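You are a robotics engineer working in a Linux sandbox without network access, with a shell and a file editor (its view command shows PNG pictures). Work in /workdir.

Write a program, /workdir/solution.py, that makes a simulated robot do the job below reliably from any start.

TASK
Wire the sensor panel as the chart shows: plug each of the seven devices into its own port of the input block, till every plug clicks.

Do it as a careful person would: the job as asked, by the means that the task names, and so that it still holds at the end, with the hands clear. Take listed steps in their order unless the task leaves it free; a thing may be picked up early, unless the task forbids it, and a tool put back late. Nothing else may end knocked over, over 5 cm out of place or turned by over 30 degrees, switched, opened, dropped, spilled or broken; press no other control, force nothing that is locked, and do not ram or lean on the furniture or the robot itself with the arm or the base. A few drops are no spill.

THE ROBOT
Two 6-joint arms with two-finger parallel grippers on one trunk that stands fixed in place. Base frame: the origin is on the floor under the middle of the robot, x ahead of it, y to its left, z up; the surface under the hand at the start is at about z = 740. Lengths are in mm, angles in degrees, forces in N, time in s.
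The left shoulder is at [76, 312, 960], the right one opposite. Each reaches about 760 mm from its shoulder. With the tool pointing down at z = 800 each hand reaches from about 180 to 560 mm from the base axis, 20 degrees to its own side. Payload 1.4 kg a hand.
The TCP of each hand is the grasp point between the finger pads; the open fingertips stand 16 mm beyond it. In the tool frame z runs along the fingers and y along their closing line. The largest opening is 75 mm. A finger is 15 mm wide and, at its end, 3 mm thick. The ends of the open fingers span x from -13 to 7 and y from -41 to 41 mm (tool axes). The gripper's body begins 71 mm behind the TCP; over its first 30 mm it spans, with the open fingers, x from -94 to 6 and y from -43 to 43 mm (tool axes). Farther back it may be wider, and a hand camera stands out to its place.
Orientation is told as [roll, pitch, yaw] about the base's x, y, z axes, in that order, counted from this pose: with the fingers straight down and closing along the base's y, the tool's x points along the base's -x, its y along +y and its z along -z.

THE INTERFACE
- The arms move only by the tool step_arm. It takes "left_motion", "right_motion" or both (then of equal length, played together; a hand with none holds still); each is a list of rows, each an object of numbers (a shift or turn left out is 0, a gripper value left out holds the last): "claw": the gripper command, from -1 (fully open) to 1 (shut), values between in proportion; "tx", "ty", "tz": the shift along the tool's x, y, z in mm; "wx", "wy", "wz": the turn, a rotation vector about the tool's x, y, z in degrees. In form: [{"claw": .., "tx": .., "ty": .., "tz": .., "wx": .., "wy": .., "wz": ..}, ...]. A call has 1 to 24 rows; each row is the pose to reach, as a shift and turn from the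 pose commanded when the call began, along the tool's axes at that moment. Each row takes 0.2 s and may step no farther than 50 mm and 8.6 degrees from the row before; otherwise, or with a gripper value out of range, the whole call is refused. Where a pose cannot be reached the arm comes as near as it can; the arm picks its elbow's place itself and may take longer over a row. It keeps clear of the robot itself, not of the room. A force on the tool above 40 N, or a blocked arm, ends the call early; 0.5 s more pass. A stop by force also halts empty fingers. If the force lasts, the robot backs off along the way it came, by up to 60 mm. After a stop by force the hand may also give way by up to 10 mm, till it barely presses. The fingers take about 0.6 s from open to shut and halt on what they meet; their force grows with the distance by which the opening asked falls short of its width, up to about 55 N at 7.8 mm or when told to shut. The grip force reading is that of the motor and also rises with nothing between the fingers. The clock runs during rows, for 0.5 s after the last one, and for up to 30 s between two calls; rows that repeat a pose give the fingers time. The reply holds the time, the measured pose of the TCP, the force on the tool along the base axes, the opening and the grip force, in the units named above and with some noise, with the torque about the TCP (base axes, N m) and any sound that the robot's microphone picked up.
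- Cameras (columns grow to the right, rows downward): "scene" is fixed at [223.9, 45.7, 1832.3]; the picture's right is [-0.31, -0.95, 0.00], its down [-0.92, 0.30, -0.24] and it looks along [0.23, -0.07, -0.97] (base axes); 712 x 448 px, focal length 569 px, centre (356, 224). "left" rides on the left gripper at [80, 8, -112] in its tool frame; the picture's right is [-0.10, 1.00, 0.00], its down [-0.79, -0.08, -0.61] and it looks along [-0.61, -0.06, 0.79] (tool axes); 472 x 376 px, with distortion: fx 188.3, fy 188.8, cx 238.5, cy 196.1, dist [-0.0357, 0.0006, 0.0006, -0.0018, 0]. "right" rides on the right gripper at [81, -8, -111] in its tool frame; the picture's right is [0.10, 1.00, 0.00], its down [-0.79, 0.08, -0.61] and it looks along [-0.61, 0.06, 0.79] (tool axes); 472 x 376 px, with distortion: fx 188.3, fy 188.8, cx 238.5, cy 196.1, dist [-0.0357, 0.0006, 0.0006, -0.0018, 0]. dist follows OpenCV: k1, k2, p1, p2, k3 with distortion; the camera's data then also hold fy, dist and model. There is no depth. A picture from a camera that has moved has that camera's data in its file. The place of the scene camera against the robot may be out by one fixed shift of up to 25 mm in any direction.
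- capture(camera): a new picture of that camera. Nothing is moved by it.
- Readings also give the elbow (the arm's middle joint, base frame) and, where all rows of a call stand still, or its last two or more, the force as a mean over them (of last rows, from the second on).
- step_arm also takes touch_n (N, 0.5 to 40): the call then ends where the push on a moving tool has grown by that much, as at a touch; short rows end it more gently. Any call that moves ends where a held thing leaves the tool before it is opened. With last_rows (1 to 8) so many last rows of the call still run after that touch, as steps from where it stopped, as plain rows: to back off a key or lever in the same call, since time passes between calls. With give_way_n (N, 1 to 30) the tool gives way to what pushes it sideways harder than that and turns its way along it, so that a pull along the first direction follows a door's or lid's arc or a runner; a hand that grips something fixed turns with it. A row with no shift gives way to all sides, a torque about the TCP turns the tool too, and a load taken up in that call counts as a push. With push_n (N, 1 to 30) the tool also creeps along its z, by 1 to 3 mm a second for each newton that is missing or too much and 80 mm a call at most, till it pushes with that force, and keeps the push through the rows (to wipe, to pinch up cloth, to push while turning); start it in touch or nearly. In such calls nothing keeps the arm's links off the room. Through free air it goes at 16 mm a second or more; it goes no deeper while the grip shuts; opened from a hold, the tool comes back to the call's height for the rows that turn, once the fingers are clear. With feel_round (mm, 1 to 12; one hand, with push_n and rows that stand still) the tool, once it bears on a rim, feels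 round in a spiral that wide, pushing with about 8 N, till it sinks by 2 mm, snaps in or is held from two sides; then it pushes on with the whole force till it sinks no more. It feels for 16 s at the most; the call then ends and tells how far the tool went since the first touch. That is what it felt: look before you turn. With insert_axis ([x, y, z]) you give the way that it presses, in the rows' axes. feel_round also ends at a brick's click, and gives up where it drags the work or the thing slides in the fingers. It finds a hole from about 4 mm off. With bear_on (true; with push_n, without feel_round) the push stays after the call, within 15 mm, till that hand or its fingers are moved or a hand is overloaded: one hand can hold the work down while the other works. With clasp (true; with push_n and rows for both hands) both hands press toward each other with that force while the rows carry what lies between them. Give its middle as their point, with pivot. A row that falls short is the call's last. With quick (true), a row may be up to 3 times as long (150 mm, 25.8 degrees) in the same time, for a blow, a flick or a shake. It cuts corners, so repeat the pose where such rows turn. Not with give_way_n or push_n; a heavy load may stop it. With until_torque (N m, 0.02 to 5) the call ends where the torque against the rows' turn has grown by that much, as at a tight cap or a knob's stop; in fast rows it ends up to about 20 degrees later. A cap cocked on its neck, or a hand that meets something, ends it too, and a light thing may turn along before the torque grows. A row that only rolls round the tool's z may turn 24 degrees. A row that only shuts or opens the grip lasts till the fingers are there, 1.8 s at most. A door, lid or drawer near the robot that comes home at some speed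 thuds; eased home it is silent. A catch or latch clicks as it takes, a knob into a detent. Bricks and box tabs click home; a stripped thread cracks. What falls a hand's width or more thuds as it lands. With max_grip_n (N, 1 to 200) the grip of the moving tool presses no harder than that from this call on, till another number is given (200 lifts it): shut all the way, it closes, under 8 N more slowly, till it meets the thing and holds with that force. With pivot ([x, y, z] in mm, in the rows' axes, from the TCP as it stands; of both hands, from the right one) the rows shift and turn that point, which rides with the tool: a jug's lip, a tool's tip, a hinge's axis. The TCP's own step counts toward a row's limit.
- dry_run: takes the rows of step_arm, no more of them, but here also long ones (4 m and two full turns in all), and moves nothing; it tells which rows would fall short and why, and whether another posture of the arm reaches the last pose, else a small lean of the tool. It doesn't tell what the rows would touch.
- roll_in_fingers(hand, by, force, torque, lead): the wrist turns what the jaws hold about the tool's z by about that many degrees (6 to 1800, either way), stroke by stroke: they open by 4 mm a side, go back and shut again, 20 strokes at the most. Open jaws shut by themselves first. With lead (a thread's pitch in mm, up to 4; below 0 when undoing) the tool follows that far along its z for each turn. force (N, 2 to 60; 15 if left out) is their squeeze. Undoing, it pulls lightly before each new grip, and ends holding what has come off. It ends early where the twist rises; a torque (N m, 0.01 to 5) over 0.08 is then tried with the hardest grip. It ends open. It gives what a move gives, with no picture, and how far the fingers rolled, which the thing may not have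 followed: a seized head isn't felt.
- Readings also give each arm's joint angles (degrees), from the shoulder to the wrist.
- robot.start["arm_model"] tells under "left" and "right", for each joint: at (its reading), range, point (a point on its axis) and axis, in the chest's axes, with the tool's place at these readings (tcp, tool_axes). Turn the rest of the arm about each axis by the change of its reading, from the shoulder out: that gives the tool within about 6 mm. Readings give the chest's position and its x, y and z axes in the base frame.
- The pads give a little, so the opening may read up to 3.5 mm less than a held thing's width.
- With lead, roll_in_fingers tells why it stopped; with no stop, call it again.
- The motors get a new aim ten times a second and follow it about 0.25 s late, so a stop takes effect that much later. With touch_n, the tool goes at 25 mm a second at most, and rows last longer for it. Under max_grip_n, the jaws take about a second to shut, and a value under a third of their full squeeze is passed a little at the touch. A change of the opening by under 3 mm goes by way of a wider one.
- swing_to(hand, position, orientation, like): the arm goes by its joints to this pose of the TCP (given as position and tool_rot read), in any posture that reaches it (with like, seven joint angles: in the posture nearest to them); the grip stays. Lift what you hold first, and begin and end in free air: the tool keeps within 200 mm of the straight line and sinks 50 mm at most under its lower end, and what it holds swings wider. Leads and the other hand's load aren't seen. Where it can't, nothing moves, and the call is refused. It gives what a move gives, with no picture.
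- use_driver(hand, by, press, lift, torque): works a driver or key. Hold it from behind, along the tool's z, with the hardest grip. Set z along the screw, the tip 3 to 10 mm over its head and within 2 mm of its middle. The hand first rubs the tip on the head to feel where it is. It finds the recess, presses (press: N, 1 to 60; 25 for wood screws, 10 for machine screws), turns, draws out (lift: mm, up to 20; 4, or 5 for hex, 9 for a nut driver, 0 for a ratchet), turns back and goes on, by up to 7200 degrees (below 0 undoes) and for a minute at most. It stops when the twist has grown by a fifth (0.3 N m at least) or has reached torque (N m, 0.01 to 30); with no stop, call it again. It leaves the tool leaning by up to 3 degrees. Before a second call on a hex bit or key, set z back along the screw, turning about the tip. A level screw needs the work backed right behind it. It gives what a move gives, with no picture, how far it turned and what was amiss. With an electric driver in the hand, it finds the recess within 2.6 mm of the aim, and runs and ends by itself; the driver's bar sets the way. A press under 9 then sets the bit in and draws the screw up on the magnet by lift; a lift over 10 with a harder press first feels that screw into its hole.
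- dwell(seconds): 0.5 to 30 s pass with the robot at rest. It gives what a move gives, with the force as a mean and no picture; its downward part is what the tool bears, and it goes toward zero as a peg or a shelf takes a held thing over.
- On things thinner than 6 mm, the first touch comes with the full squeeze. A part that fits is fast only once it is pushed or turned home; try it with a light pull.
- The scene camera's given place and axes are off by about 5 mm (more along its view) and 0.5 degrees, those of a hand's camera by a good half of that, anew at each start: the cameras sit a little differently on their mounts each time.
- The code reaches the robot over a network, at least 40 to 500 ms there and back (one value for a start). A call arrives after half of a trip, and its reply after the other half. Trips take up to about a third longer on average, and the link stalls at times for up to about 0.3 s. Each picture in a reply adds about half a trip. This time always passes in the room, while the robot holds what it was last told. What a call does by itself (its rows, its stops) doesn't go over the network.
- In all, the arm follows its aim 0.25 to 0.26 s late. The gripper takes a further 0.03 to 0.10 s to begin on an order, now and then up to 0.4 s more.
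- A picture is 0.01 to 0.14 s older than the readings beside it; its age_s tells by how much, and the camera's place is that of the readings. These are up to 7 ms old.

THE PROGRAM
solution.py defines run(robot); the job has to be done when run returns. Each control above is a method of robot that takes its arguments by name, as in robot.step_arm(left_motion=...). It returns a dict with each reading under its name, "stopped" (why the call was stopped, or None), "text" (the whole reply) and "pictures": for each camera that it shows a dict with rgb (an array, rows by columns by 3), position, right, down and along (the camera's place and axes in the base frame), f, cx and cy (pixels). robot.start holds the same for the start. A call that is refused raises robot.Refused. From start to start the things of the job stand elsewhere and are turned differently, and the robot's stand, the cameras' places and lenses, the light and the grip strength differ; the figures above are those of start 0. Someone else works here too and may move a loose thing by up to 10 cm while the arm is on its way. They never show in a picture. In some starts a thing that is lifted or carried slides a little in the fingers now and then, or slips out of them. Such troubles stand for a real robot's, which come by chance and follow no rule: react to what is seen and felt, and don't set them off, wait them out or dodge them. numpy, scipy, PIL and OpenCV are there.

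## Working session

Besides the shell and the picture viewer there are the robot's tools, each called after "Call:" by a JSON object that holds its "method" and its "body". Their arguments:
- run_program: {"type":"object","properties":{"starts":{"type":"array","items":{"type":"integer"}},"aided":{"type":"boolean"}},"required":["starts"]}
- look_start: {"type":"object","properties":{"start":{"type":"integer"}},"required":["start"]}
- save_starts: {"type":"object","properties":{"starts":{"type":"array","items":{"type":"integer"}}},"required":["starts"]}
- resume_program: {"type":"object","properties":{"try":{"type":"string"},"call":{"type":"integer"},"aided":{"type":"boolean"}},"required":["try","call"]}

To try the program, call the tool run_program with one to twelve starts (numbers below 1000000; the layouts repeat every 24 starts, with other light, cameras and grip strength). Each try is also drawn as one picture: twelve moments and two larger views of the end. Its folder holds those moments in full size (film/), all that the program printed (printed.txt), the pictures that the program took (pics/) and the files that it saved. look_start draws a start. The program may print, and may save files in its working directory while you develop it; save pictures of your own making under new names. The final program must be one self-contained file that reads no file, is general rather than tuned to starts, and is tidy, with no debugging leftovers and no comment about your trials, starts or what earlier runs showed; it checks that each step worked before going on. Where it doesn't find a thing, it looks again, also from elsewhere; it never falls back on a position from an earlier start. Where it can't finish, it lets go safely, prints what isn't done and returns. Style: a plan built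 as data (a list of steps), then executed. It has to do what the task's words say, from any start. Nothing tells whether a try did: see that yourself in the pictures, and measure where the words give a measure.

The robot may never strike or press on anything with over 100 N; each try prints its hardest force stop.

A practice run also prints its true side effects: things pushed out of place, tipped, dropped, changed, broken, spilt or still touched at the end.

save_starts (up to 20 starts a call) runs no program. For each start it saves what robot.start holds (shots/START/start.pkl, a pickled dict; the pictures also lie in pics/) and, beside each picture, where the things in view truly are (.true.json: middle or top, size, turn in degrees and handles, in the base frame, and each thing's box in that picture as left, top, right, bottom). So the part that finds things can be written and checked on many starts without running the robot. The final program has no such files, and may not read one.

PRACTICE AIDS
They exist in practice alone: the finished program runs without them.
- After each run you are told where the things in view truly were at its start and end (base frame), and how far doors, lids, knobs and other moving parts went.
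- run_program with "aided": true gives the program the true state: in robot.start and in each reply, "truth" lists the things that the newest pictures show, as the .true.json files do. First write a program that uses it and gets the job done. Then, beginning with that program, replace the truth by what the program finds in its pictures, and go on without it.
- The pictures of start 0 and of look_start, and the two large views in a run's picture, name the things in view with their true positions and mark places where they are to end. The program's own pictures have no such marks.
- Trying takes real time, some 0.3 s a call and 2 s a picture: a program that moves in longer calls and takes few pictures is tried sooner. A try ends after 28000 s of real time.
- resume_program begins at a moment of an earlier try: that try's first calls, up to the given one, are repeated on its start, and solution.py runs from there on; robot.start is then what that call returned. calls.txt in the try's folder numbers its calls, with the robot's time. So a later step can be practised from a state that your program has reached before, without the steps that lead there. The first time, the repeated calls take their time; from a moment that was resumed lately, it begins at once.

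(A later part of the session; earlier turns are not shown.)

```bash
cd /workdir && python3 dev/sum.py 031 bad | cut -c1-230
```

```text
== 031_start24 
NET #67 g[58 8 0 32] z7b34d0s-1 h14/1 y-20#83(-1,0,-5)ppp<STOP#91>pu51COK
24 V #149 g[100 15 -20 32 34] z-0b34d-1s2 h14/2 !!#159 unfit
BIN A #364 g[59 0 0 32] z1b31d2s-1 h14/0 y-80#381(5,5,0)^(-1,0,-3)COK
3 #407 g[100 0 0 24 68] z37b70d2s0 !!#416 unfit
3 <STOP#417>OK
3 !!#431 no plug can be taken
3 !!#455 no plug can be taken
BIN A z52b35d-0s-1 ^^^h15/-1 !!#483 the plug has moved in the fingers
BIN A #498 g[67 -8 0 32] z2b33d-0s-1 h14/-1 y-60#514(4,0,-5)^(4,1,-3)u65u45COK
NEST #658 g[59 0 0 32] z1b32d2s-1 h14/0 y80#677(4,-4,0)^(5,3,-2)^(-1,0,-4)ppppu47p<STOP#705>pp^^!!#711 the plug does not go in
NEST #726 g[59 0 0 32] z2b32d2s1 h14/0 y75#744(4,-4,0)^(2,0,-2)^(5,-3,0)^(3,-3,0)^^!!#778 the plug does not go in
NEST #793 g[59 0 0 32] z1b32d2s0 h14/2 y75#810(4,-4,0)^(1,0,-3)COK
   ok/setbacks [17, 7] calls 900
== 031_start25 
NETWORK #33 g[100 15 0 20 34] z-5b36d2s-2 h14/5 !!#43 unfit
NET #92 g[69 8 -10 32] z3b31d0s-1 h14/1 y-25#108(-1,1,-5)u56pCOK
24 V #168 g[70 0 -10 32] z0b33d2s1 h15/1 y25#183(5,2,0)^(-1,-1,-4)u59pCOK
5 #469 g[63 0 0 32] z0b31d2s1 h14/1 y-20#485(6,-3,0)^(-1,0,-5)COK
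6 #545 g[72 0 0 32] z-0b35d2s0 h14/1 y20#560(6,3,1)^(0,-1,-4)u59u53COK
   ok/setbacks [14, 1] calls 582
== 031_start26 Not done: NEST to port 6
NET #71 g[100 0 0 24 68] z-1b68d3s0 !!#79 unfit
SUPPLY #132 g[85 -15 0 32 34] z-2b35d-1s-2 h14/-1 !!#142 unfit
1 #265 g[61 0 0 32] z6b36d2s-1 h14/0 y-20#282(-1,0,-3)ppp<STOP#290>pu47COK
3 #422 g[100 0 0 32 34] z-1b32d8s0 h14/-1 y-20#436(2,-1,0)^(3,-1,-1)^(3,0,-1)^(2,0,-3)u64u53COK
5 #523 g[100 0 0 32 34] z-1b34d2s-1 h14/0 !!#532 unfit
NEST #588 g[100 0 180 24 152] z70b155d-1s6 !!#598 the cable is not in the fingers
NEST !!#609 no plug can be taken
NEST !!#630 no plug can be taken
left #650 g[120 0 0 32 34] z31b38d-2s3 h0/-2 !!#661  the plug is not in the fingers
left #680 g[100 15 0 24 34] z22!!#688  a finger stands on something
left #707 g[70 8 10 24] z49!!#712  a finger stands on something
NEST !!#723 no plug can be taken
NEST !!#745 no plug can be taken
NEST !!#757 no plug can be taken
NEST !!#779 no plug can be taken
   ok/setbacks [12, 13] calls 782
== 031_start27 
NETWORK #33 g[63 8 0 32] z-0b34d-0s-1 h14/1 y-30#50(0,0,-4)pCOK
NET #70 g[72 -8 0 24] z3b34d-0s1 h14/0 y-25#86(-1,1,-5)u58pCOK
BIN C #404 g[59 0 0 32] z1b34d2s2 h14/1 !!#418 the plug has moved in the fingers
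BIN C #432 g[100 0 0 32 34] z-1b34d2s0 h14/0 !!#441 unfit
BIN C #454 g[69 0 0 32] z2b34d5s0 h14/3 y-20#472(-4,0,-5)^^^^(4,-3,0)^(-4,0,-5)^^^(-4,0,-5)u55COK
5 #531 g[85 0 0 32 34] z-1b33d3s0 h14/0 !!#541 unfit
5 #556 g[72 0 0 32] z-0b33d2s0 h14/1 y-20#570(-2,0,-4)^(5,-2,-3)u50ppppu37p^^!!#601 the plug does not go in
   ok/setbacks [14, 4] calls 718
== 031_start28 
SUPPLY #108 g[67 -8 -10 32] z-0b33d0s0 h14/2 !!#121 the plug has moved in the fingers
VACUUM #292 g[59 0 0 32] z1b34d2s-2 h14/0 y20#307(0,0,-5)pCOK
VACUUM #325 g[59 0 0 32] z0b36d2s-2 h14/1 y20#340(0,0,-5)pCOK
VACUUM #358 g[63 0 -10 32] !!#360 the plug is not where it was
VACUUM #371 g[59 0 0 32] z1b35d2s3 h14/3 y20#389(5,-2,0)^(5,0,-1)^(-4,4,-5)^^^^^(-3,0,-5)^^^^!!#430 the plug does not go in
VACUUM #444 g[67 0 0 32] z1b35d2s-1 h14/1 y20#460(2,0,-2)^^^(2,0,-2)u56pCOK
BIN A #536 g[59 0 0 32] z3b36d2s0 h14/0 <STOP#547>!!#547 the lead has slipped out of the fingers
BIN A #559 g[59 0 0 32] z12!!#564 a finger stands on something
3 #613 g[68 0 0 32] z3b34d3s1 h14/1 y-20#629(-2,0,-3)u59u58ppCOK
5 #694 g[72 0 0 32] z3b33d2s1 h14/2 y-45#710(6,-3,1)^(-2,1,-5)u58COK
NEST #742 g[63 0 -10 32] z0b36d2s0 h14/2 y75#760(0,-4,0)^(0,-4,0)^(0,1,-4)u54COK
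6 #801 g[85 0 180 32 34] z-1b32d-3s0 h15/0 !!#811 unfit
6 #827 g[67 -8 0 32] z1b32d-0s-1 h14/0 y45#846(5,-5,0)^^(5,-3,0)^^(3,0,-2)^^^(3,0,-1)^^^^!!#883 the plug does not go in
6 #899 g[72 0 0 32] z-0b32d2s2 h14/0 y55#917(1,-3,0)^^(2,0,-2)^^^(1,0,-3)u56pCOK
   ok/setbacks [16, 7] calls 952
== 031_start29 
NET #77 g[62 -8 0 32] z9!!#83 a finger stands on something
BIN B #208 g[59 0 0 32] z2b33d2s1 h14/1 !!#221 the plug has moved in the fingers
BIN B #235 g[67 8 0 32] z3b30d-0s3 h14/-2 y-20#252(-3,2,-3)^^^(0,-2,-3)u41^^!!#275 the plug does not go in
1 #326 g[72 -8 0 32] z18!!#334 a finger stands on something
1 #347 g[100 0 0 32 34] z1b37d2s3 h14/-1 !!#356 unfit
1 #372 g[72 0 0 32] z5b37d-0s6 h14/0 y-10#388(1,0,-2)u59u55ppppu47COK
2 #456 g[64 0 0 32] z3b31d5s1 h14/1 y20#472(1,0,-4)u62u52ppppu51COK
BIN C !!#582 no plug can be taken
BIN C !!#601 no plug can be taken
NEST #612 g[63 -8 -10 32] z3b33d-1s0 h14/3 y75#629(4,-4,-4)^(4,-3,-1)^(-2,0,-4)u53ppppu46p<STOP#663>COK
right #725 g[70 -15 0 24 89] z2b88d-1s-2 <STOP#732>OK
   ok/setbacks [15, 7] calls 818
== 031_start30 
NET #71 g[60 -8 0 32] z5b36d6s1 h14/1 y-25#87(-6,0,-5)^^^(-6,0,-4)^^^(-6,1,-5)^^^(5,-1,-3)^^!!#125 the plug does not go in
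NET #141 g[57 8 0 32] z1b28d6s-1 h14/0 y-25#157(6,1,-2)^(5,1,-2)^(5,1,-2)^(4,-2,0)^^!!#190 the plug does not go in
NET #206 g[57 0 0 32] z6b30d3s0 h15/2 !!#218 the plug has moved in the fingers
NET #234 g[120 0 0 32 34] z0b34d2s-1 h14/10 !!#243 unfit
NET #297 g[50 0 0 24] z13b40d-1s4 h14/0 y-20#313(5,-1,-2)^(4,-1,-1)^(4,0,-2)^(4,0,-2)^^!!#349 the plug does not go in
24 V #434 g[70 0 -10 24] z11!!#440 a finger stands on something
BIN C #704 g[59 0 10 32] z1b34d2s-1 h14/1 y-20#721(-2,0,-4)pCOK
   ok/setbacks [15, 6] calls 841
== 031_start31 
SUPPLY #116 g[85 -15 20 32 34] z1b38d-1s1 h15/2 !!#127 unfit
1 #253 g[64 0 0 32] z0b33d5s2 h14/3 !!#267 the plug has moved in the fingers
BIN C #471 g[59 0 0 32] z1b34d2s1 h14/1 y-20#489(-1,1,-5)pCOK
5 #508 g[59 0 10 32] z2b33d2s0 h14/2 y-20#524(5,-3,0)^(5,-2,0)^(-2,1,-5)COK
   ok/setbacks [14, 2] calls 625
== 031_start32 
SUPPLY #110 g[70 0 180 32 34] !!#112 the plug is out of reach
SUPPLY #122 g[100 -15 0 24 34] z-1b37d-2s0 h14/1 !!#131 unfit
BIN A #375 g[63 0 0 32] <STOP#381>z5b34d-0s-1 h14/1 y-65#393(-3,1,-4)COK
BIN C #451 g[67 8 0 32] z1b33d-0s0 h14/0 y-20#467(-1,0,-4)u56pCOK
NEST #526 g[59 0 0 32] z2b32d2s-1 h14/0 y75#544(3,-6,-2)^(3,-3,-1)^(-2,0,-3)COK
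   ok/setbacks [14, 2] calls 608
== 031_start33 
NET #75 g[64 0 0 32] z-0b32d6s-5 h14/0 y-25#91(3,1,-3)u62u52ppppu45<STOP#111>COK
24 V #168 g[71 0 10 32] z4b36d5s2 h14/0 y25#184(7,-4,-1)^(-3,0,-8)u59u58COK
VACUUM #291 g[59 0 0 32] z1b32d2s1 h14/0 y20#310(6,-2,-1)^(0,0,-6)COK
2 #338 g[67 -8 0 32] z1b33d-1s2 h14/0 y20#355(6,-3,-1)^(2,-1,-6)u62u52COK
BIN A #387 g[63 0 0 32] z1b33d2s-3 h14/0 y-70#404(7,4,0)^(7,4,0)^(-2,0,-3)COK
3 #439 g[100 0 180 32 34] z2b34d-2s-1 h14/-2 !!#449 unfit
NEST #572 g[59 0 0 32] z1b33d2s-1 h14/0 y75#590(1,-7,-1)^(0,-4,-1)^(3,-3,0)^(-1,-4,0)^^!!#623 the plug does not go in
NEST #638 g[77 -8 0 32] z-0b38d0s0 h14/2 y75#655(2,-4,0)^(4,-6,-1)^(2,-1,-3)u56COK
   ok/setbacks [14, 2] calls 730
== 031_start34 
NETWORK #30 g[120 0 -20 32 34] z-3b38d1s0 h14/-3 !!#40 unfit
BIN A #348 g[59 0 0 32] z1b34d2s0 h14/0 y-75#365(-2,0,-2)^(-2,0,-3)COK
BIN C #420 g[59 0 0 32] z8!!#426 a finger stands on something
BIN C #434 g[59 0 0 32] z2b33d2s-1 h15/0 y-20#450(-1,0,-4)pCOK
5 #467 g[100 0 180 24 131] z77b128d4s-10 !!#477 unfit
BIN C z52b36d2s-1 ^^h14/0 y-20#508(0,-1,-5)pCOK
5 #524 g[72 0 0 32] z1b32d2s2 h14/0 y-20#540(-1,0,-4)u57ppppu50pp^^!!#563 the plug does not go in
5 #576 g[120 15 180 20 34] !!#578 the plug is out of reach
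5 #588 g[63 0 0 32] z1b33d2s-2 h14/1 y-20#602(0,0,-5)pCOK
NEST #621 g[85 0 180 32 34] z0b35d-3s0 h14/0 !!#630 unfit
   ok/setbacks [15, 6] calls 711
== 031_start35 
NETWORK #33 g[59 8 10 32] z3b34d-1s1 h14/2 y-30#50(-2,1,-6)ppp<STOP#58>pu48COK
NET #80 g[67 0 10 32] z14!!#86 a finger stands on something
NET #99 g[100 -35 0 20 34] <STOP#105>z-0b34d-4s2 h14/0 !!#110 unfit
24 V #203 g[63 -8 10 32] z0b37d8s3 h14/2 y25#221(3,0,-3)u59pCOK
VACUUM #320 g[59 0 0 24] z2b34d2s0 h14/0 y20#338(0,-1,-5)pCOK
6 #597 g[100 0 0 32 34] z-0b36d2s1 h14/0 !!#606 unfit
6 #621 g[63 0 0 24] z3b42d1s4 h14/0 y20#639(5,-3,0)^(-1,0,-4)u55COK
   ok/setbacks [14, 3] calls 658
```

```bash
cd /workdir && ls runs/031_start24 runs/031_start24/film | head -40; python3 -c "
from PIL import Image
import glob
for f in sorted(glob.glob('runs/031_start24/film/*')): print(f, Image.open(f).size)
"; cat dev/show.py dev/top.py; cat src/e_plugs.py
```

```text
runs/031_start24:
calls.txt
film
film.png
pics
printed.txt
solution.py
trace.txt
views.pkl

runs/031_start24/film:
00_0s.png
01_60s.png
02_114s.png
03_218s.png
04_318s.png
05_507s.png
06_700s.png
07_1033s.png
08_1218s.png
09_1500s.png
10_1766s.png
11_2125s.png
runs/031_start24/film/00_0s.png (640, 400)
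runs/031_start24/film/01_60s.png (640, 400)
runs/031_start24/film/02_114s.png (640, 400)
runs/031_start24/film/03_218s.png (640, 400)
runs/031_start24/film/04_318s.png (640, 400)
runs/031_start24/film/05_507s.png (640, 400)
runs/031_start24/film/06_700s.png (640, 400)
runs/031_start24/film/07_1033s.png (640, 400)
runs/031_start24/film/08_1218s.png (640, 400)
runs/031_start24/film/09_1500s.png (640, 400)
runs/031_start24/film/10_1766s.png (640, 400)
runs/031_start24/film/11_2125s.png (640, 400)
# show.py run scale cols call...   (call may be sN for the survey ending at N)
exec(open('/workdir/dev/new.py').read())
run,s,cols=sys.argv[1],float(sys.argv[2]),int(sys.argv[3])
views,scenes=load(run); ims=[]
for a in sys.argv[4:]:
    sc=scenes[max(k for k in scenes if k<=int(a[1:]))] if a[0]=='s' else None
    for c in (sc['views'] if sc else [max(k for k in views if k<=int(a))]):
        v=mkview(views[c]); im=bgr(v,s)
        if im.mean()<70: im=np.clip(im*(70/im.mean()),0,255).astype(np.uint8)
        if sc:
            for i,p in enumerate(sc['plugs']):
                draw_plug(im,v,Plug(*p),s); cv2.putText(im,str(i),tuple((v.project(p[1]+8*p[2])*s).astype(int).tolist()),0,0.45,(255,255,255),1)
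            for P in sc['cables']: draw_path(im,v,P,s)
            for P in sc['arches'].values(): draw_path(im,v,P[::2],s,(255,255,0))
        im=im[:int(300*s)]
        cv2.putText(im,str(c),(4,16),0,0.55,(0,255,255),2); ims.append(im)
cv2.imwrite('/workdir/tmp/a.png',tile(ims,cols))
# top.py RUN cols call... : for each survey, its view from above, cropped, with the plugs found
exec(open('/workdir/dev/new.py').read())
ims=[]; cols=int(sys.argv[1]); s=1.15
for a in sys.argv[2:]:
    if '_' in a: views,scenes=load(a); name=a[9:]; continue
    sc=scenes[max(k for k in scenes if k<=int(a))]; sg=1 if sc['side']=='left' else -1
    # plan view made from the survey's most upright picture
    X=grid(np.arange(200,-230,-1/s),sg*np.arange(430,-10,-1/s)[::sg],[8]); h=len(np.arange(200,-230,-1/s)); X=X.reshape(h,-1,3)
    acc=np.zeros(X.shape); best=np.zeros(X.shape[:2])
    for c in sc['views']:
        v=mkview(views[c]); uv=v.project(X); w=v.shows(uv)*(unit(v.T[:3,3]-X)[...,2]**2)*(1.25 if abs(v.T[0,3]-30)<90 and v.T[2,2]<-0.8 else 1)
        px=sample(v.rgb,uv)*(100/v.rgb.mean()); acc=np.where((w>best)[...,None],px,acc); best=np.maximum(best,w)
    im=np.ascontiguousarray(acc[...,::-1].clip(0,255).astype(np.uint8))
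    def px(P): return np.stack([((430-P[...,1]) if sg>0 else (10-P[...,1]))*s,(200-P[...,0])*s],-1).astype(np.int32)
    for i,p in enumerate(sc['plugs']):
        P=Plug(*p); cv2.arrowedLine(im,tuple(px(P.at(54)).tolist()),tuple(px(P.tip).tolist()),(0,0,255),1,cv2.LINE_AA); cv2.putText(im,str(i),tuple(px(P.at(-8)).tolist()),0,0.45,(255,255,255),1)
    cv2.putText(im,f"{name} {sc['call']}",(4,16),0,0.55,(0,255,255),2); ims.append(im)
cv2.imwrite('/workdir/tmp/a.png',tile(ims,cols))


# ---------------------------------------------------------------- plugs and cables

PLUG_LENGTH, BODY_FROM, BODY_TO, BODY_RADIUS, REST_HEIGHT = 54.0, 22.0, 40.0, 7.6, 8.0
CABLE_RADIUS, CABLE_LENGTH, CABLE_STEP = 2.3, 295.0, 7.0


def plug_radius(back):
    """Radius of a plug so far behind its tip: nose, nut, coloured body, taper, cable."""
    return np.interp(back, [0, 10.9, 11, BODY_FROM - 0.1, BODY_FROM, BODY_TO, PLUG_LENGTH], [5, 5, 9, 9, BODY_RADIUS, BODY_RADIUS, CABLE_RADIUS + 0.5])


def plug_probes():
    """Places on and beside a plug (back from the tip, sideways), and whether they should have its colour."""
    probes = []
    for back in np.arange(25, 53, 3.0):
        radius = plug_radius(back)
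        probes += [(back, side * (radius - 1.5), 1) for side in (-1, 1)] + [(back, side * (radius + 1.5), -1) for side in (-1, 1)]
    for side in (-4.5, -1.5, 1.5, 4.5):
        probes += [(BODY_FROM + step, side, 1) for step in (1.5, 3.5)] + [(BODY_FROM - step, side, -1) for step in (1.5, 3.5)]
    probes += [(back, 0, 1) for back in (30, 38, 46, 55)] + [(back, side * 12, -1) for back in (28, 42) for side in (-1, 1)]
    return np.array(probes).T


PROBE_BACK, PROBE_SIDE, PROBE_SIGN = plug_probes()
PROBE_RISE = np.sqrt(np.maximum(plug_radius(np.maximum(PROBE_BACK, BODY_FROM)) ** 2 - PROBE_SIDE ** 2, 0)) * (PROBE_BACK < BODY_FROM + 4)


@dataclass(eq=False)
class Plug:
    colour: str
    tip: np.ndarray
    axis: np.ndarray        # the way the nose points
    score: float = 0.0
    cable: np.ndarray = None        # points along its cable

    def at(self, back):
        return self.tip - np.multiply.outer(back, self.axis)


def tint(view, colour, widened=False):
    """Per pixel: 0.5 where it has this colour, -0.5 where it has not; and whether the pixel can tell."""
    if (colour, widened) not in view.tints:
        r, g, b = np.moveaxis(view.rgb, 2, 0)
        if colour == 'yellow':
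            level = ramp(view.channel['yellow'], 0.05, 0.5)
        elif colour == 'green':
            level = ramp((g - np.maximum(r, 0.8 * b)) / (r + g + b + 40), 0.02, 0.18)
        else:
            bright = (view.rgb.max(2) + 1.5 * np.maximum(b - r, 0)) / view.table_level
            around = cv2.morphologyEx(cv2.blur(bright, (3, 3)), cv2.MORPH_CLOSE, np.ones((27, 27)))       # allows for shadows
            level = 1 - ramp(bright / np.clip(around, 0.55, 1.5), 0.33, 0.65)
        alike = [device_box(name) for name in DEVICES if colour in (DEVICES[name][2], 'black')]
        alike += [PANEL.boxes[1]] * (colour == 'black')
        known = ~view.blind & ~(view.cover([grid(*zip(low, high + [0, 0, 4])) for low, high in alike], 2) & (level > 0.2))
        known[[0, -1]] = known[:, [0, -1]] = False
        level = cv2.dilate(level * known, np.ones((3, 3))) if widened else level
        view.tints[colour, widened] = np.dstack([(level - 0.5) * known, known]).astype(np.float32)
    return view.tints[colour, widened]


def probe_plugs(view, colour, tips, axes):
    """How well each probe of each supposed plug agrees with the picture, and whether it is in sight."""
    toward = view.T[:3, 3] - (tips - 30 * axes)
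    side = unit(np.cross(axes, toward))
    points = (tips[:, None] - PROBE_BACK[:, None] * axes[:, None] + PROBE_SIDE[:, None] * side[:, None]
              + PROBE_RISE[:, None] * np.cross(side, axes)[:, None])
    seen = sample(tint(view, colour), view.project(points))
    clear = ~PANEL.hides(view.T[:3, 3], tips - 30 * axes)[:, None]
    return 2 * seen[..., 0] * PROBE_SIGN * clear, seen[..., 1] * clear


def plug_evidence(views, colour, tips, axes):
    """Agreement (up to 1) of the probes on each plug and of those beside it; what few pictures show counts for less."""
    groups = np.stack([PROBE_SIGN > 0, PROBE_SIGN < 0], 1).astype(np.float32)
    agreement, count = 0.0, 0.3 * groups.sum(0)
    for view in views:
        agrees, known = probe_plugs(view, colour, tips, axes)
        agreement, count = agreement + agrees @ groups, count + known @ groups
    return agreement / count


def plug_score(views, plug):
    evidence = plug_evidence(views, plug.colour, plug.tip[None], plug.axis[None])
    return float(min(evidence.mean(), evidence.min() + 0.25))


def climb(score, start, spread, rounds=9, count=160):
    """Cross-entropy search for the highest score near `start`."""
    random = np.random.default_rng(0)
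    mean, covariance = np.array(start, float), np.diag(np.square(spread))
    for _ in range(rounds):
        trials = random.multivariate_normal(mean, covariance, count)
        best = trials[np.argsort(score(trials))[-count // 8:]]
        covariance = 0.25 * covariance + 0.75 * (best - mean).T @ (best - mean) / len(best)
        mean = best.mean(0)
    return mean


def fit_plug(views, plug, shift=3.0, turn=8.0):
    """The plug's pose refined against the pictures. It can't lie in the table, and mostly lies on it."""
    def unpack(trials):
        axes = heading(trials[:, 3], trials[:, 4])
        return trials[:, :3] + 30 * axes, axes

    def score(trials):
        tips, axes = unpack(trials)
        lowest = np.min([tips[:, 2] - back * axes[:, 2] - radius for back, radius in ((2, 4), (12, 8), (36, 7.6))], 0)
        return plug_evidence(views, plug.colour, tips, axes).mean(1) - 0.006 * np.minimum(np.abs(lowest), 4 - np.minimum(lowest, 0))

    start = [*plug.at(30), bearing_of(plug.axis), rise_of(plug.axis)]
    tips, axes = unpack(climb(score, start, [shift] * 3 + [turn] * 2)[None])
    fitted = Plug(plug.colour, tips[0], axes[0])
    fitted.score = plug_score(views, fitted)
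    if abs(fitted.axis[2] - 0.07) < 0.1 and fitted.at(30)[2] < REST_HEIGHT + 2:
        fitted.axis = unit(fitted.axis * [1, 1, 0])
        fitted.tip = np.array([*fitted.tip[:2], REST_HEIGHT])
    return fitted


def slide_plug(view, plug, directions, spread, turn=0.0):
    """The plug shifted along these directions only, and turned about the vertical, to where one picture shows it."""
    spread = np.r_[spread, max(turn, 1e-3)]

    def unpack(trials):
        axes = heading(bearing_of(plug.axis) + trials[:, -1], rise_of(plug.axis))
        return plug.at(30) + trials[:, :-1] @ directions + 30 * axes, axes

    def score(trials):
        return plug_evidence([view], plug.colour, *unpack(trials)).mean(1) - ((trials / spread) ** 2).sum(1) / 150

    best = climb(score, np.zeros(len(spread)), spread, rounds=6, count=120)[None]
    tips, axes = unpack(best)
    return Plug(plug.colour, tips[0], axes[0], score(best)[0])


def is_credible(views, plug):
    """A loose plug is seen from two places, rests on something, and a cable leaves it."""
    spine = plug.at(np.arange(2, PLUG_LENGTH, 5))
    room = np.minimum(PANEL.distance(spine), spine[:, 2]) - plug_radius(np.arange(2, PLUG_LENGTH, 5))
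    return (plug.score > 0.3 and -4 < room.min() < 14 and sum(plug_score([view], plug) > 0.25 for view in views) >= 2
            and cable_evidence(views, plug.colour, plug.at(np.array([56.0, 60, 64]))).mean() > 0.1)


def find_plugs(views, colour, area, seated):
    """The plugs of one colour over these points (x, y) of the table, other than the seated ones."""
    seeds = np.vstack([np.c_[area, np.full(len(area), z)] for z in np.arange(REST_HEIGHT, 50, 5.5)])
    cross = np.array([[0, 0, 0], [4.5, 0, 0], [-4.5, 0, 0], [0, 4.5, 0], [0, -4.5, 0]])
    for offsets, needed in ((cross[:1], 0.1), (cross, 0.15)):
        seen = sum(sample(tint(view, colour), view.project(seeds[:, None] + offsets)).mean(1) for view in views)
        level = seen[:, 0] / (seen[:, 1] + 0.5)
        seeds, level = seeds[level > needed], level[level > needed]
    seeds = seeds[np.argsort(-level)]
    seeds = seeds[PANEL.distance(seeds) > 5]
    axes = heading(*grid(np.arange(0, 360, 15), [0, -22]).T)
    guesses = []
    while len(seeds) and len(guesses) < 150:
        scores = plug_evidence(views, colour, seeds[0] + 32 * axes, axes).mean(1)
        guesses.append(Plug(colour, seeds[0] + 32 * axes[scores.argmax()], axes[scores.argmax()], scores.max()))
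        seeds = seeds[np.linalg.norm(seeds - seeds[0], axis=1) > 6]
    plugs = []

    def is_new(plug):
        return all(np.linalg.norm(other.at(np.arange(20, 54, 4)) - plug.at(32), axis=1).min() > least
                   for others, least in ((plugs, 11), (seated, 15)) for other in others)

    for guess in sorted(guesses, key=lambda plug: -plug.score)[:40]:
        if guess.score > 0.2 and is_new(guess):
            plug = fit_plug(views, guess)
            if is_new(plug) and is_credible(views, plug):
                plugs.append(plug)
    return plugs


def cable_evidence(views, colour, points):
    """Above zero where the pictures agree that a cable of this colour may be."""
    total, count = 0.0, 0.0
    for view in views:
        level, known = sample(tint(view, colour, widened=True), view.project(points)).T
        known = known * ~PANEL.hides(view.T[:3, 3], points)
        total, count = total + known * np.clip(4 * level + 0.6, -1.4, 1.0), count + known
    return total / np.maximum(count, 3)


def trace_cable(views, plug, others):
    """Follows a plug's cable through the pictures. Gives (evidence, path) for each of the other plugs it may end at."""
    step, width = CABLE_STEP, 120
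    bends = np.vstack([[0, 0], 0.2 * heading(np.arange(0, 360, 60))[:, :2], 0.45 * heading(np.arange(0, 360, 30))[:, :2]])
    paths, ways, scores = plug.at(PLUG_LENGTH) + grid(*[[-1.5, 0, 1.5]] * 3)[:, None], np.tile(-plug.axis, (27, 1)), np.zeros(27)
    endings = {}
    for count in range(1, int((CABLE_LENGTH + 30) / step)):
        across = unit(np.cross(ways, [0.01, 0.02, 1]))
        turned = unit(ways[:, None] + bends[:, :1] * across[:, None] + bends[:, 1:] * np.cross(ways, across)[:, None]).reshape(-1, 3)
        parent = np.repeat(np.arange(len(ways)), len(bends))
        points = paths[parent, -1] + step * turned
        points[:, 2] = np.maximum(points[:, 2], CABLE_RADIUS)
        turned = unit(points - paths[parent, -1])
        total = scores[parent] + cable_evidence(views, plug.colour, points) - 2.5 * ((turned - ways[parent]) ** 2).sum(1)
        order = np.argsort(-total)
        cells = np.round(points[order] / 3.5) @ [1e6, 1e3, 1]
        keep = order[np.sort(np.unique(cells, return_index=True)[1])[:width]]
        paths, ways, scores = np.concatenate([paths[parent[keep]], points[keep, None]], 1), turned[keep], total[keep]
        if count * step > CABLE_LENGTH - 35:
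            for number, other in enumerate(others):
                arrived = (np.linalg.norm(paths[:, -1] - other.at(PLUG_LENGTH), axis=1) < 7) & (ways @ other.axis > 0.6)
                if other is not plug and arrived.any() and scores[arrived][0] / count > endings.get(number, (-9,))[0]:
                    endings[number] = (scores[arrived][0] / count, paths[arrived][0])
    return endings, (scores[0] / count, paths[0])
```

View /workdir/runs/031_start24/film.png

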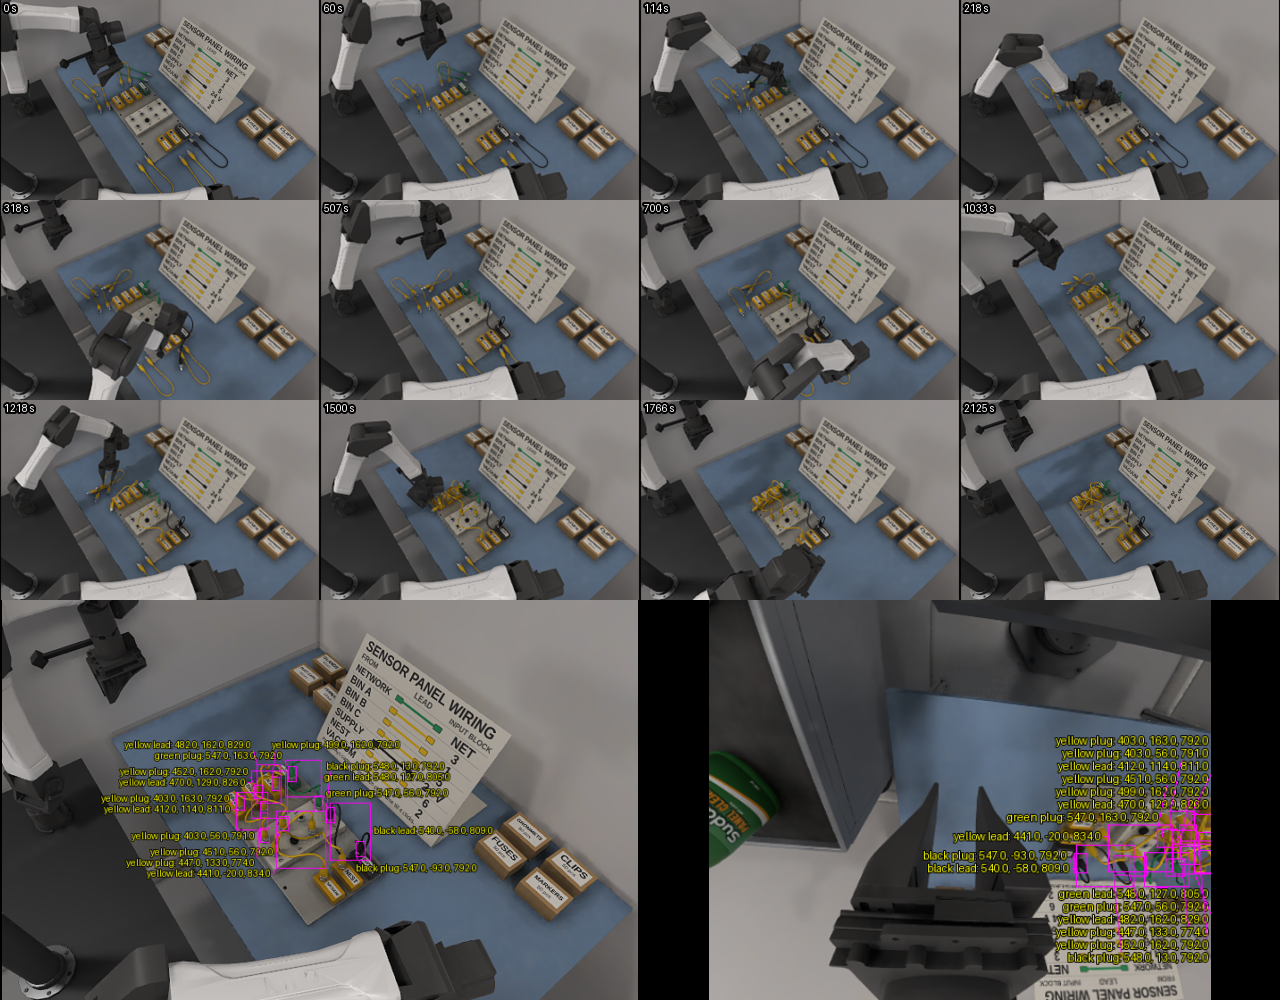

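```bash
cd /workdir && grep -nE "heard|DOUBT|PULL OUT|SETBACK|STEP|chosen|survey|ties" runs/031_start24/trace.txt | awk -F'#' '{split($2,a," "); if (a[1]>=340 && a[1]<=560) print}' | cut -d: -f2- | cut -c1-330
```

```text
#351 t835 c137   call step_arm right F [-9.3, -4.0, 18.2] gap 14.4  ['heard: snap']
#354 t840 c137 === STEP connect ['BIN A', '3']
#364 t866 c144 survey [(0, 'y', 0.75, -60, 245, 8, -149, 0), (1, 'y', 0.78, -114, 176, 8, -102, 0), (2, 'y', 0.75, -65, 274, 8, 169, 0), (3, 'y', 0.81, -158, 161, 8, -98, 0), (4, 'y', 0.36, -36, 264, 7, -175, 22)] {(0, 2): 0.91, (0, 4): 0.88, (1, 3): 0.9, (2, 4): 0.87, (2, 0): 0.92, (3, 1): 0.89, (4, 0): 0.87, (4, 2): 0.87}
#364 t866 c144 === STEP ['BIN A']
#364 t866 c146 chosen [59.  0.  0. 32.]
#393 t934 c150   call step_arm left F [-8.9, 0.4, 21.7] gap 14.2  ['heard: snap']
#407 t966 c157 survey [(0, 'y', 0.73, 1, 294, 9, 97, -3), (1, 'y', 0.75, -55, 247, 8, -160, 0), (2, 'y', 0.77, -55, 294, 8, 155, 0), (3, 'y', 0.31, 40, 120, 48, 77, 23)] {(1, 0): 0.87, (1, 2): 0.9, (2, 1): 0.89}
#407 t966 c157 === STEP ['3']
#407 t966 c157 ties [(([  1., 294.,   9.]), -0.51), (([-55., 247.,   8.]), -1.46), (([-55., 294.,   8.]), -0.85), (([ 40., 120.,  48.]), -0.06)]
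#407 t966 c159 chosen [100.   0.   0.  24.  68.]
#416 t987 c161 SETBACK 3 the grip is not fit for a socket
#431 t1023 c168 survey [(0, 'y', 0.73, 0, 294, 9, 99, -3), (1, 'y', 0.75, -55, 247, 8, -160, 0), (2, 'y', 0.77, -55, 294, 8, 155, 0)] {(0, 1): 0.88, (0, 2): 0.84, (1, 2): 0.91, (2, 1): 0.9}
#431 t1023 c168 === STEP ['3']
#431 t1023 c168 ties [(([  0., 294.,   9.]), -0.86), (([-55., 247.,   8.]), -1.46), (([-55., 294.,   8.]), -0.86)]
#431 t1023 c168 SETBACK 3 no plug can be taken
#455 t1079 c179 survey [(0, 'y', 0.79, 0, 294, 9, 99, -3), (1, 'y', 0.83, -55, 294, 8, 155, 0), (2, 'y', 0.79, -55, 247, 8, -159, 0)] {(0, 2): 0.87, (1, 2): 0.9, (2, 1): 0.9}
#455 t1079 c179 === STEP ['3']
#455 t1079 c179 ties [(([  0., 294.,   9.]), -0.84), (([-55., 294.,   8.]), -0.84), (([-55., 247.,   8.]), -1.45)]
#455 t1079 c179 SETBACK 3 no plug can be taken
#468 t1114 c187 survey [(0, 'y', 0.73, 0, 294, 9, 98, -3), (1, 'y', 0.78, -55, 294, 8, 155, 0), (2, 'y', 0.76, -55, 247, 8, -160, 0), (3, 'y', 0.31, -20, 266, 8, -178, 18)] {(0, 1): 0.85, (0, 2): 0.85, (1, 3): 0.86, (1, 2): 0.88, (2, 1): 0.9, (3, 1): 0.86, (3, 2): 0.85}
#468 t1114 c187 DOUBT {'BIN A'} empty []
#468 t1114 c187 === STEP ['BIN A']
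#468 t1114 c187 PULL OUT BIN A
#477 t1142 c189   call step_arm left F [-0.4, -0.2, -6.9] gap 15.2  ['heard: pop']
#480 t1151 c190   call step_arm left F [-0.3, -1.8, -5.3] gap 14.1  ['heard: pop']
#483 t1161 c192 SETBACK BIN A the plug has moved in the fingers
#498 t1204 c202 survey [(0, 'y', 0.8, -132, 249, 8, -132, 0), (1, 'y', 0.76, -133, 287, 8, 165, 0), (2, 'y', 0.78, -68, 251, 8, -128, 0), (3, 'y', 0.4, -84, 289, 8, 174, 0)] {(0, 1): 0.9, (2, 3): 0.92, (3, 2): 0.91}
#498 t1204 c202 DOUBT {'BIN B'} empty []
#498 t1204 c202 === STEP ['BIN A']
#498 t1204 c205 chosen [67. -8.  0. 32.]
#533 t1284 c210   call step_arm left F [-8.7, 5.3, 22.5] gap 14.0  ['heard: snap']
#547 t1314 c217 survey [(0, 'y', 0.84, -91, 264, 8, -92, 0), (1, 'y', 0.81, -113, 295, 8, -149, 0), (2, 'y', 0.77, 5, 283, 12, 96, -12)] {(0, 1): 0.84, (1, 0): 0.87}
#547 t1314 c217 DOUBT {'BIN B'} empty ['1']
#547 t1314 c217 === STEP ['3']
#547 t1314 c217 ties [(([-91., 264.,   8.]), -1.04), (([-113.,  295.,    8.]), -1.05), (([  5., 283.,  12.]), 0.19)]
#547 t1314 c218 chosen [60.  0.  0. 32.]
```

```bash
cd /workdir && grep -nE "heard|DOUBT|PULL OUT|SETBACK|STEP|chosen|survey|ties" runs/031_start34/trace.txt | awk -F'#' '{split($2,a," "); if (a[1]>=415 && a[1]<=720) print}' | cut -d: -f2- | cut -c1-300
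```

```text
#420 t1026 c155 survey [(0, 'y', 0.78, -125, 167, 8, -101, 0), (1, 'y', 0.81, -166, 176, 8, -101, 0), (2, 'y', 0.39, 98, -4, 34, -57, -15), (3, 'y', 0.44, 92, -42, 38, -62, -25)] {(0, 1): 0.86, (1, 0): 0.84}
#420 t1026 c155 === STEP ['BIN C']
#420 t1026 c157 chosen [59.  0.  0. 32.]
#426 t1041 c157 SETBACK BIN C a finger stands on something
#434 t1061 c162 survey [(0, 'y', 0.77, -125, 167, 8, -101, 0), (1, 'y', 0.81, -166, 177, 8, -101, 0), (2, 'y', 0.36, 85, 13, 38, 109, -4), (3, 'y', 0.36, 99, -2, 32, 94, 11)] {(0, 1): 0.85, (1, 0): 0.84}
#434 t1061 c162 === STEP ['BIN C']
#434 t1061 c163 chosen [59.  0.  0. 32.]
#456 t1119 c166   call step_arm left F [-5.5, 1.4, 10.2] gap 14.6  ['heard: snap']
#467 t1144 c171 survey [(0, 'y', 0.81, -100, 259, 11, 116, -8), (1, 'y', 0.31, 98, -44, 34, -30, -26)] {('BIN C', 1): 0.9}
#467 t1144 c171 === STEP ['5']
#467 t1144 c171 ties [(([-100.,  259.,   11.]), -0.04), (([ 98., -44.,  34.]), 0.71)]
#467 t1144 c174 chosen [100.   0. 180.  24. 131.]
#477 t1168 c176   call step_arm left F [5.4, -2.8, -2.3] gap 2.7  ['heard: pop']
#477 t1168 c176 SETBACK 5 the grip is not fit for a socket
#491 t1216 c184 survey [(0, 'y', 0.81, -100, 259, 11, 116, -8), (1, 'y', 0.57, -32, 210, 17, -146, -24), (2, 'y', 0.39, -16, 214, 12, 2, -12), (3, 'y', 0.39, 28, 161, 44, 156, 7)] {}
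#491 t1216 c184 DOUBT {'BIN C'} empty []
#491 t1216 c184 === STEP ['BIN C']
#491 t1216 c184 PULL OUT BIN C
#500 t1238 c187   call step_arm left F [0.6, 1.3, -5.5] gap 14.3  ['heard: pop']
#513 t1277 c191   call step_arm left F [-5.8, 1.0, 17.9] gap 14.3  ['heard: snap']
#524 t1302 c197 survey [(0, 'y', 0.8, -32, 272, 8, 93, 0), (1, 'y', 0.46, -8, 208, 17, -135, -24), (2, 'y', 0.39, 8, 214, 14, 6, -18)] {}
#524 t1302 c197 === STEP ['5']
#524 t1302 c197 ties [(([-32., 272.,   8.]), 0.05), (([ -8., 208.,  17.]), -0.06), (([  8., 214.,  14.]), -0.27)]
#524 t1302 c197 chosen [72.  0.  0. 32.]
#563 t1411 c206 SETBACK 5 the plug does not go in
#576 t1448 c215 survey [(0, 'y', 0.79, -114, 262, 8, -174, 0), (1, 'y', 0.48, -9, 208, 18, -134, -27), (2, 'y', 0.36, 17, 214, 15, 115, -20), (3, 'y', 0.41, 31, 173, 42, 146, 12), (4, 'y', 0.4, 102, -47, 34, -22, -26)] {('BIN C', 4): 0.43}
#576 t1448 c215 === STEP ['5']
#576 t1448 c215 ties [(([-114.,  262.,    8.]), -0.08), (([ -9., 208.,  18.]), -0.17), (([ 17., 214.,  15.]), -0.19), (([ 31., 173.,  42.]), -0.16), (([102., -47.,  34.]), 0.27)]
#576 t1448 c218 chosen [120.  15. 180.  20.  34.]
#578 t1462 c219 SETBACK 5 the plug is out of reach
#588 t1488 c224 survey [(0, 'y', 0.82, -114, 262, 8, -174, 0), (1, 'y', 0.5, -9, 208, 19, -132, -28), (2, 'y', 0.37, 17, 214, 16, 112, -23), (3, 'y', 0.4, 32, 172, 42, 149, 12)] {}
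#588 t1488 c224 === STEP ['5']
#588 t1488 c224 ties [(([-114.,  262.,    8.]), -0.09), (([ -9., 208.,  19.]), -0.28), (([ 17., 214.,  16.]), -0.19), (([ 32., 172.,  42.]), -0.16)]
#588 t1488 c225 chosen [63.  0.  0. 32.]
#607 t1542 c233   call step_arm left F [-3.6, 3.0, 10.0] gap 14.2  ['heard: snap']
#610 t1548 c233 === STEP connect ['NEST', '6']
#621 t1576 c238 survey [(0, 'y', 0.79, -165, -107, 8, 61, 0), (1, 'y', 0.77, -128, -127, 8, 61, 0)] {(0, 1): 0.92, (1, 0): 0.93}
#621 t1576 c238 === STEP ['NEST']
#621 t1576 c244 chosen [ 85.   0. 180.  32.  34.]
#630 t1599 c246 SETBACK NEST the grip is not fit for a socket
#643 t1636 c253 survey [(0, 'y', 0.81, -135, -261, 8, 129, 0), (1, 'y', 0.81, -163, -225, 8, 86, 0)] {(0, 1): 0.71, (1, 0): 0.72}
#643 t1636 c253 === STEP ['NEST']
#643 t1636 c255 chosen [59.  0.  0. 32.]
#668 t1696 c260   call step_arm right F [-4.4, -5.8, 21.6] gap 14.1  ['heard: snap']
#682 t1728 c266 survey [(0, 'y', 0.75, -22, -248, 8, -144, 0)] {(0, 'NEST'): 0.85, ('NEST', 0): 0.84}
#682 t1728 c266 === STEP ['6']
#682 t1728 c266 ties [(([ -22., -248.,    8.]), 1.06)]
#682 t1728 c267 chosen [77.  0.  0. 32.]
#707 t1789 c272   call step_arm right F [-2.6, -2.2, 16.4] gap 13.8  ['heard: snap']
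#710 t1794 c272 === STEP rest ['left']
#710 t1794 c272 === STEP rest ['right']
#711 t1800 c272 === STEP relay ['left']
#711 t1800 c272 === STEP relay ['right']
#711 t1800 c272 === STEP connect ['NETWORK', 'NET']
#711 t1800 c272 === STEP connect ['SUPPLY', '24 V']
#711 t1800 c272 === STEP connect ['BIN B', '1']
#711 t1800 c272 === STEP connect ['VACUUM', '2']
#711 t1800 c272 === STEP connect ['BIN A', '3']
#711 t1800 c272 === STEP connect ['BIN C', '5']
#711 t1800 c272 === STEP connect ['NEST', '6']
#711 t1800 c272 === STEP rest ['left']
#711 t1800 c272 === STEP rest ['right']
#711 t1800 c272 === STEP connect ['NETWORK', 'NET']
#711 t1800 c272 === STEP connect ['SUPPLY', '24 V']
#711 t1800 c272 === STEP connect ['BIN B', '1']
#711 t1800 c272 === STEP connect ['VACUUM', '2']
#711 t1800 c272 === STEP connect ['BIN A', '3']
#711 t1800 c272 === STEP connect ['BIN C', '5']
#711 t1800 c272 === STEP connect ['NEST', '6']
#711 t1800 c272 === STEP rest ['left']
#711 t1800 c272 === STEP rest ['right']
```

```bash
cd /workdir && f(){ grep -E "heard|DOUBT|PULL OUT|SETBACK|STEP \[|chosen|survey|ties|place|hang" runs/031_start$1/trace.txt | awk -F'#' -v a=$2 -v b=$3 '{split($2,x," "); if (x[1]>=a && x[1]<=b) print}' | sed -E 's/ t[0-9]+ c[0-9]+ +/ /; s/call step_arm//' | cut -c1-260; }; echo 26; f 26 105 360; f 26 575 720
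```

```text
26
#119  left F [-13.8, 7.7, 19.3] gap 14.4  ['heard: snap']
#132 survey [(0, 'b', 0.78, 157, -244, 8, 111, 0), (1, 'b', 0.77, 117, -257, 8, 110, 0), (2, 'b', 0.35, 290, -356, 32, -164, -66), (3, 'y', 0.77, -104, -236, 8, 120, 0), (4, 'y', 0.7, 39, -274, 8, 89, 0), (5, 'y', 0.79, -141, -256, 8, 120, 0), (6, 'y', 0.69, -
#132 === STEP ['SUPPLY']
#132 chosen [ 85. -15.   0.  32.  34.]
#142 SETBACK SUPPLY the grip is not fit for a socket
#142 place [-131. -361.    8.] 130 4.5
#155 survey [(0, 'b', 0.7, -162, -338, 8, 179, 0), (1, 'b', 0.63, 99, -233, 8, 42, 0), (2, 'b', 0.36, 18, -197, 41, -161, 32), (3, 'b', 0.38, 17, -189, 10, -174, -11), (4, 'y', 0.53, 0, -218, 8, 87, 0), (5, 'y', 0.57, 43, -228, 8, 80, 0)] {(0, 1): 0.58}
#155 === STEP ['SUPPLY']
#155 chosen [59.  0.  0. 32.]
#156  right F [1.0, 0.4, 1.8] gap 31.8  ['heard: thud, thud']
#164 hang for [ -14. -287.    8.] 10.3 radius 250.0 give 0 [-21. -21. 117.  29.  63. -21.]
#177  right F [-3.6, -0.8, 17.6] gap 14.1  ['heard: snap']
#191 survey [(0, 'b', 0.68, 25, -281, 9, -121, -4), (1, 'b', 0.43, 15, -220, 10, -93, -6), (2, 'y', 0.7, -1, -218, 8, 80, 0), (3, 'y', 0.68, 32, -219, 8, 90, 0)] {(0, 'SUPPLY'): 0.88, ('SUPPLY', 1): 0.1, (2, 3): 0.74, (3, 2): 0.74}
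#191 === STEP ['24 V']
#191 ties [(([  25., -281.,    9.]), 1.06), (([  15., -220.,   10.]), 0.16)]
#191 chosen [68.  0.  0. 32.]
#216  right F [-3.7, -2.6, 16.7] gap 14.0  ['heard: snap']
#229 survey [(0, 'y', 0.75, -85, 218, 8, -71, 0), (1, 'y', 0.7, 17, 276, 8, -2, 0), (2, 'y', 0.76, -137, 140, 8, -87, 0), (3, 'y', 0.56, -26, 217, 8, -61, 0), (4, 'y', 0.79, -179, 137, 8, -86, 0), (5, 'y', 0.32, -76, 315, 8, 117, 0), (6, 'y', 0.4, -109, 286, 8
#229 === STEP ['BIN B']
#229 chosen [59.  0.  0. 32.]
#239 hang for [-37. 308.   8.] 10.2 radius 250.0 give 0 [-20. -19. 116.  29.  66. -14.]
#251  left F [-3.1, 1.2, 17.7] gap 14.4  ['heard: snap']
#265 survey [(0, 'y', 0.76, -79, 218, 8, -75, 0), (1, 'y', 0.7, -50, 232, 8, -75, 0), (2, 'y', 0.6, 30, 268, 8, -25, 0), (3, 'y', 0.66, -23, 229, 8, -90, 0), (4, 'y', 0.57, -4, 304, 10, 113, -6), (5, 'y', 0.32, -73, 347, 8, 107, 0), (6, 'y', 0.43, 48, 144, 26,
#265 === STEP ['1']
#265 ties [(([-79., 218.,   8.]), -1.46), (([-50., 232.,   8.]), -1.5), (([ 30., 268.,   8.]), -0.91), (([-23., 229.,   8.]), -0.9), (([ -4., 304.,  10.]), 1.03), (([-73., 347.,   8.]), -0.29), (([ 48., 144.,  26.]), -0.21)]
#265 chosen [61.  0.  0. 32.]
#298  left F [-10.3, 6.3, 28.3] gap 14.2  ['heard: snap']
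#311 survey [(0, 'y', 0.67, -1, -218, 8, 77, 0), (1, 'y', 0.66, 31, -219, 8, 85, 0)] {(0, 1): 0.91, (1, 0): 0.89}
#311 === STEP ['VACUUM']
#311 chosen [59.  0.  0. 32.]
#321 hang for [ -56. -306.    8.] 4.0 radius 250.0 give 0 [-29. -22. 118.  32.  57. -27.]
#332  right F [-1.9, -2.1, 15.5] gap 14.4  ['heard: snap']
#346 survey [(0, 'y', 0.74, -21, -291, 8, -118, 0), (1, 'y', 0.41, 49, -148, 24, 91, 11)] {(0, 'VACUUM'): 0.88}
#346 === STEP ['2']
#346 ties [(([ -21., -291.,    8.]), 1.09), (([  49., -148.,   24.]), -0.21)]
#346 chosen [63. -8.  0. 32.]
#575  left F [-10.5, 7.6, 23.0] gap 14.0  ['heard: snap']
#588 survey [(0, 'y', 0.34, 77, 34, 38, 31, 1)] {}
#588 === STEP ['NEST']
#588 chosen [100.   0. 180.  24. 152.]
#598 SETBACK NEST the cable is not in the fingers
#609 survey [] {}
#609 === STEP ['NEST']
#609 SETBACK NEST no plug can be taken
#630 survey [] {}
#630 === STEP ['NEST']
#630 SETBACK NEST no plug can be taken
#650 survey [(0, 'y', 0.31, 36, 73, 35, -174, 4), (1, 'y', 0.35, -57, 47, 41, 175, -2)] {}
#650 chosen [120.   0.   0.  32.  34.]
#661 SETBACK relay the plug is not in the fingers
#680 survey [(0, 'y', 0.33, 42, 76, 32, -161, 2)] {}
#680 chosen [100.  15.   0.  24.  34.]
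#688 SETBACK relay a finger stands on something
#707 survey [(0, 'y', 0.37, 62, 75, 36, -2, 50), (1, 'y', 0.35, -56, 47, 40, 180, -7)] {}
#707 chosen [70.  8. 10. 24.]
#712 SETBACK relay a finger stands on something
```

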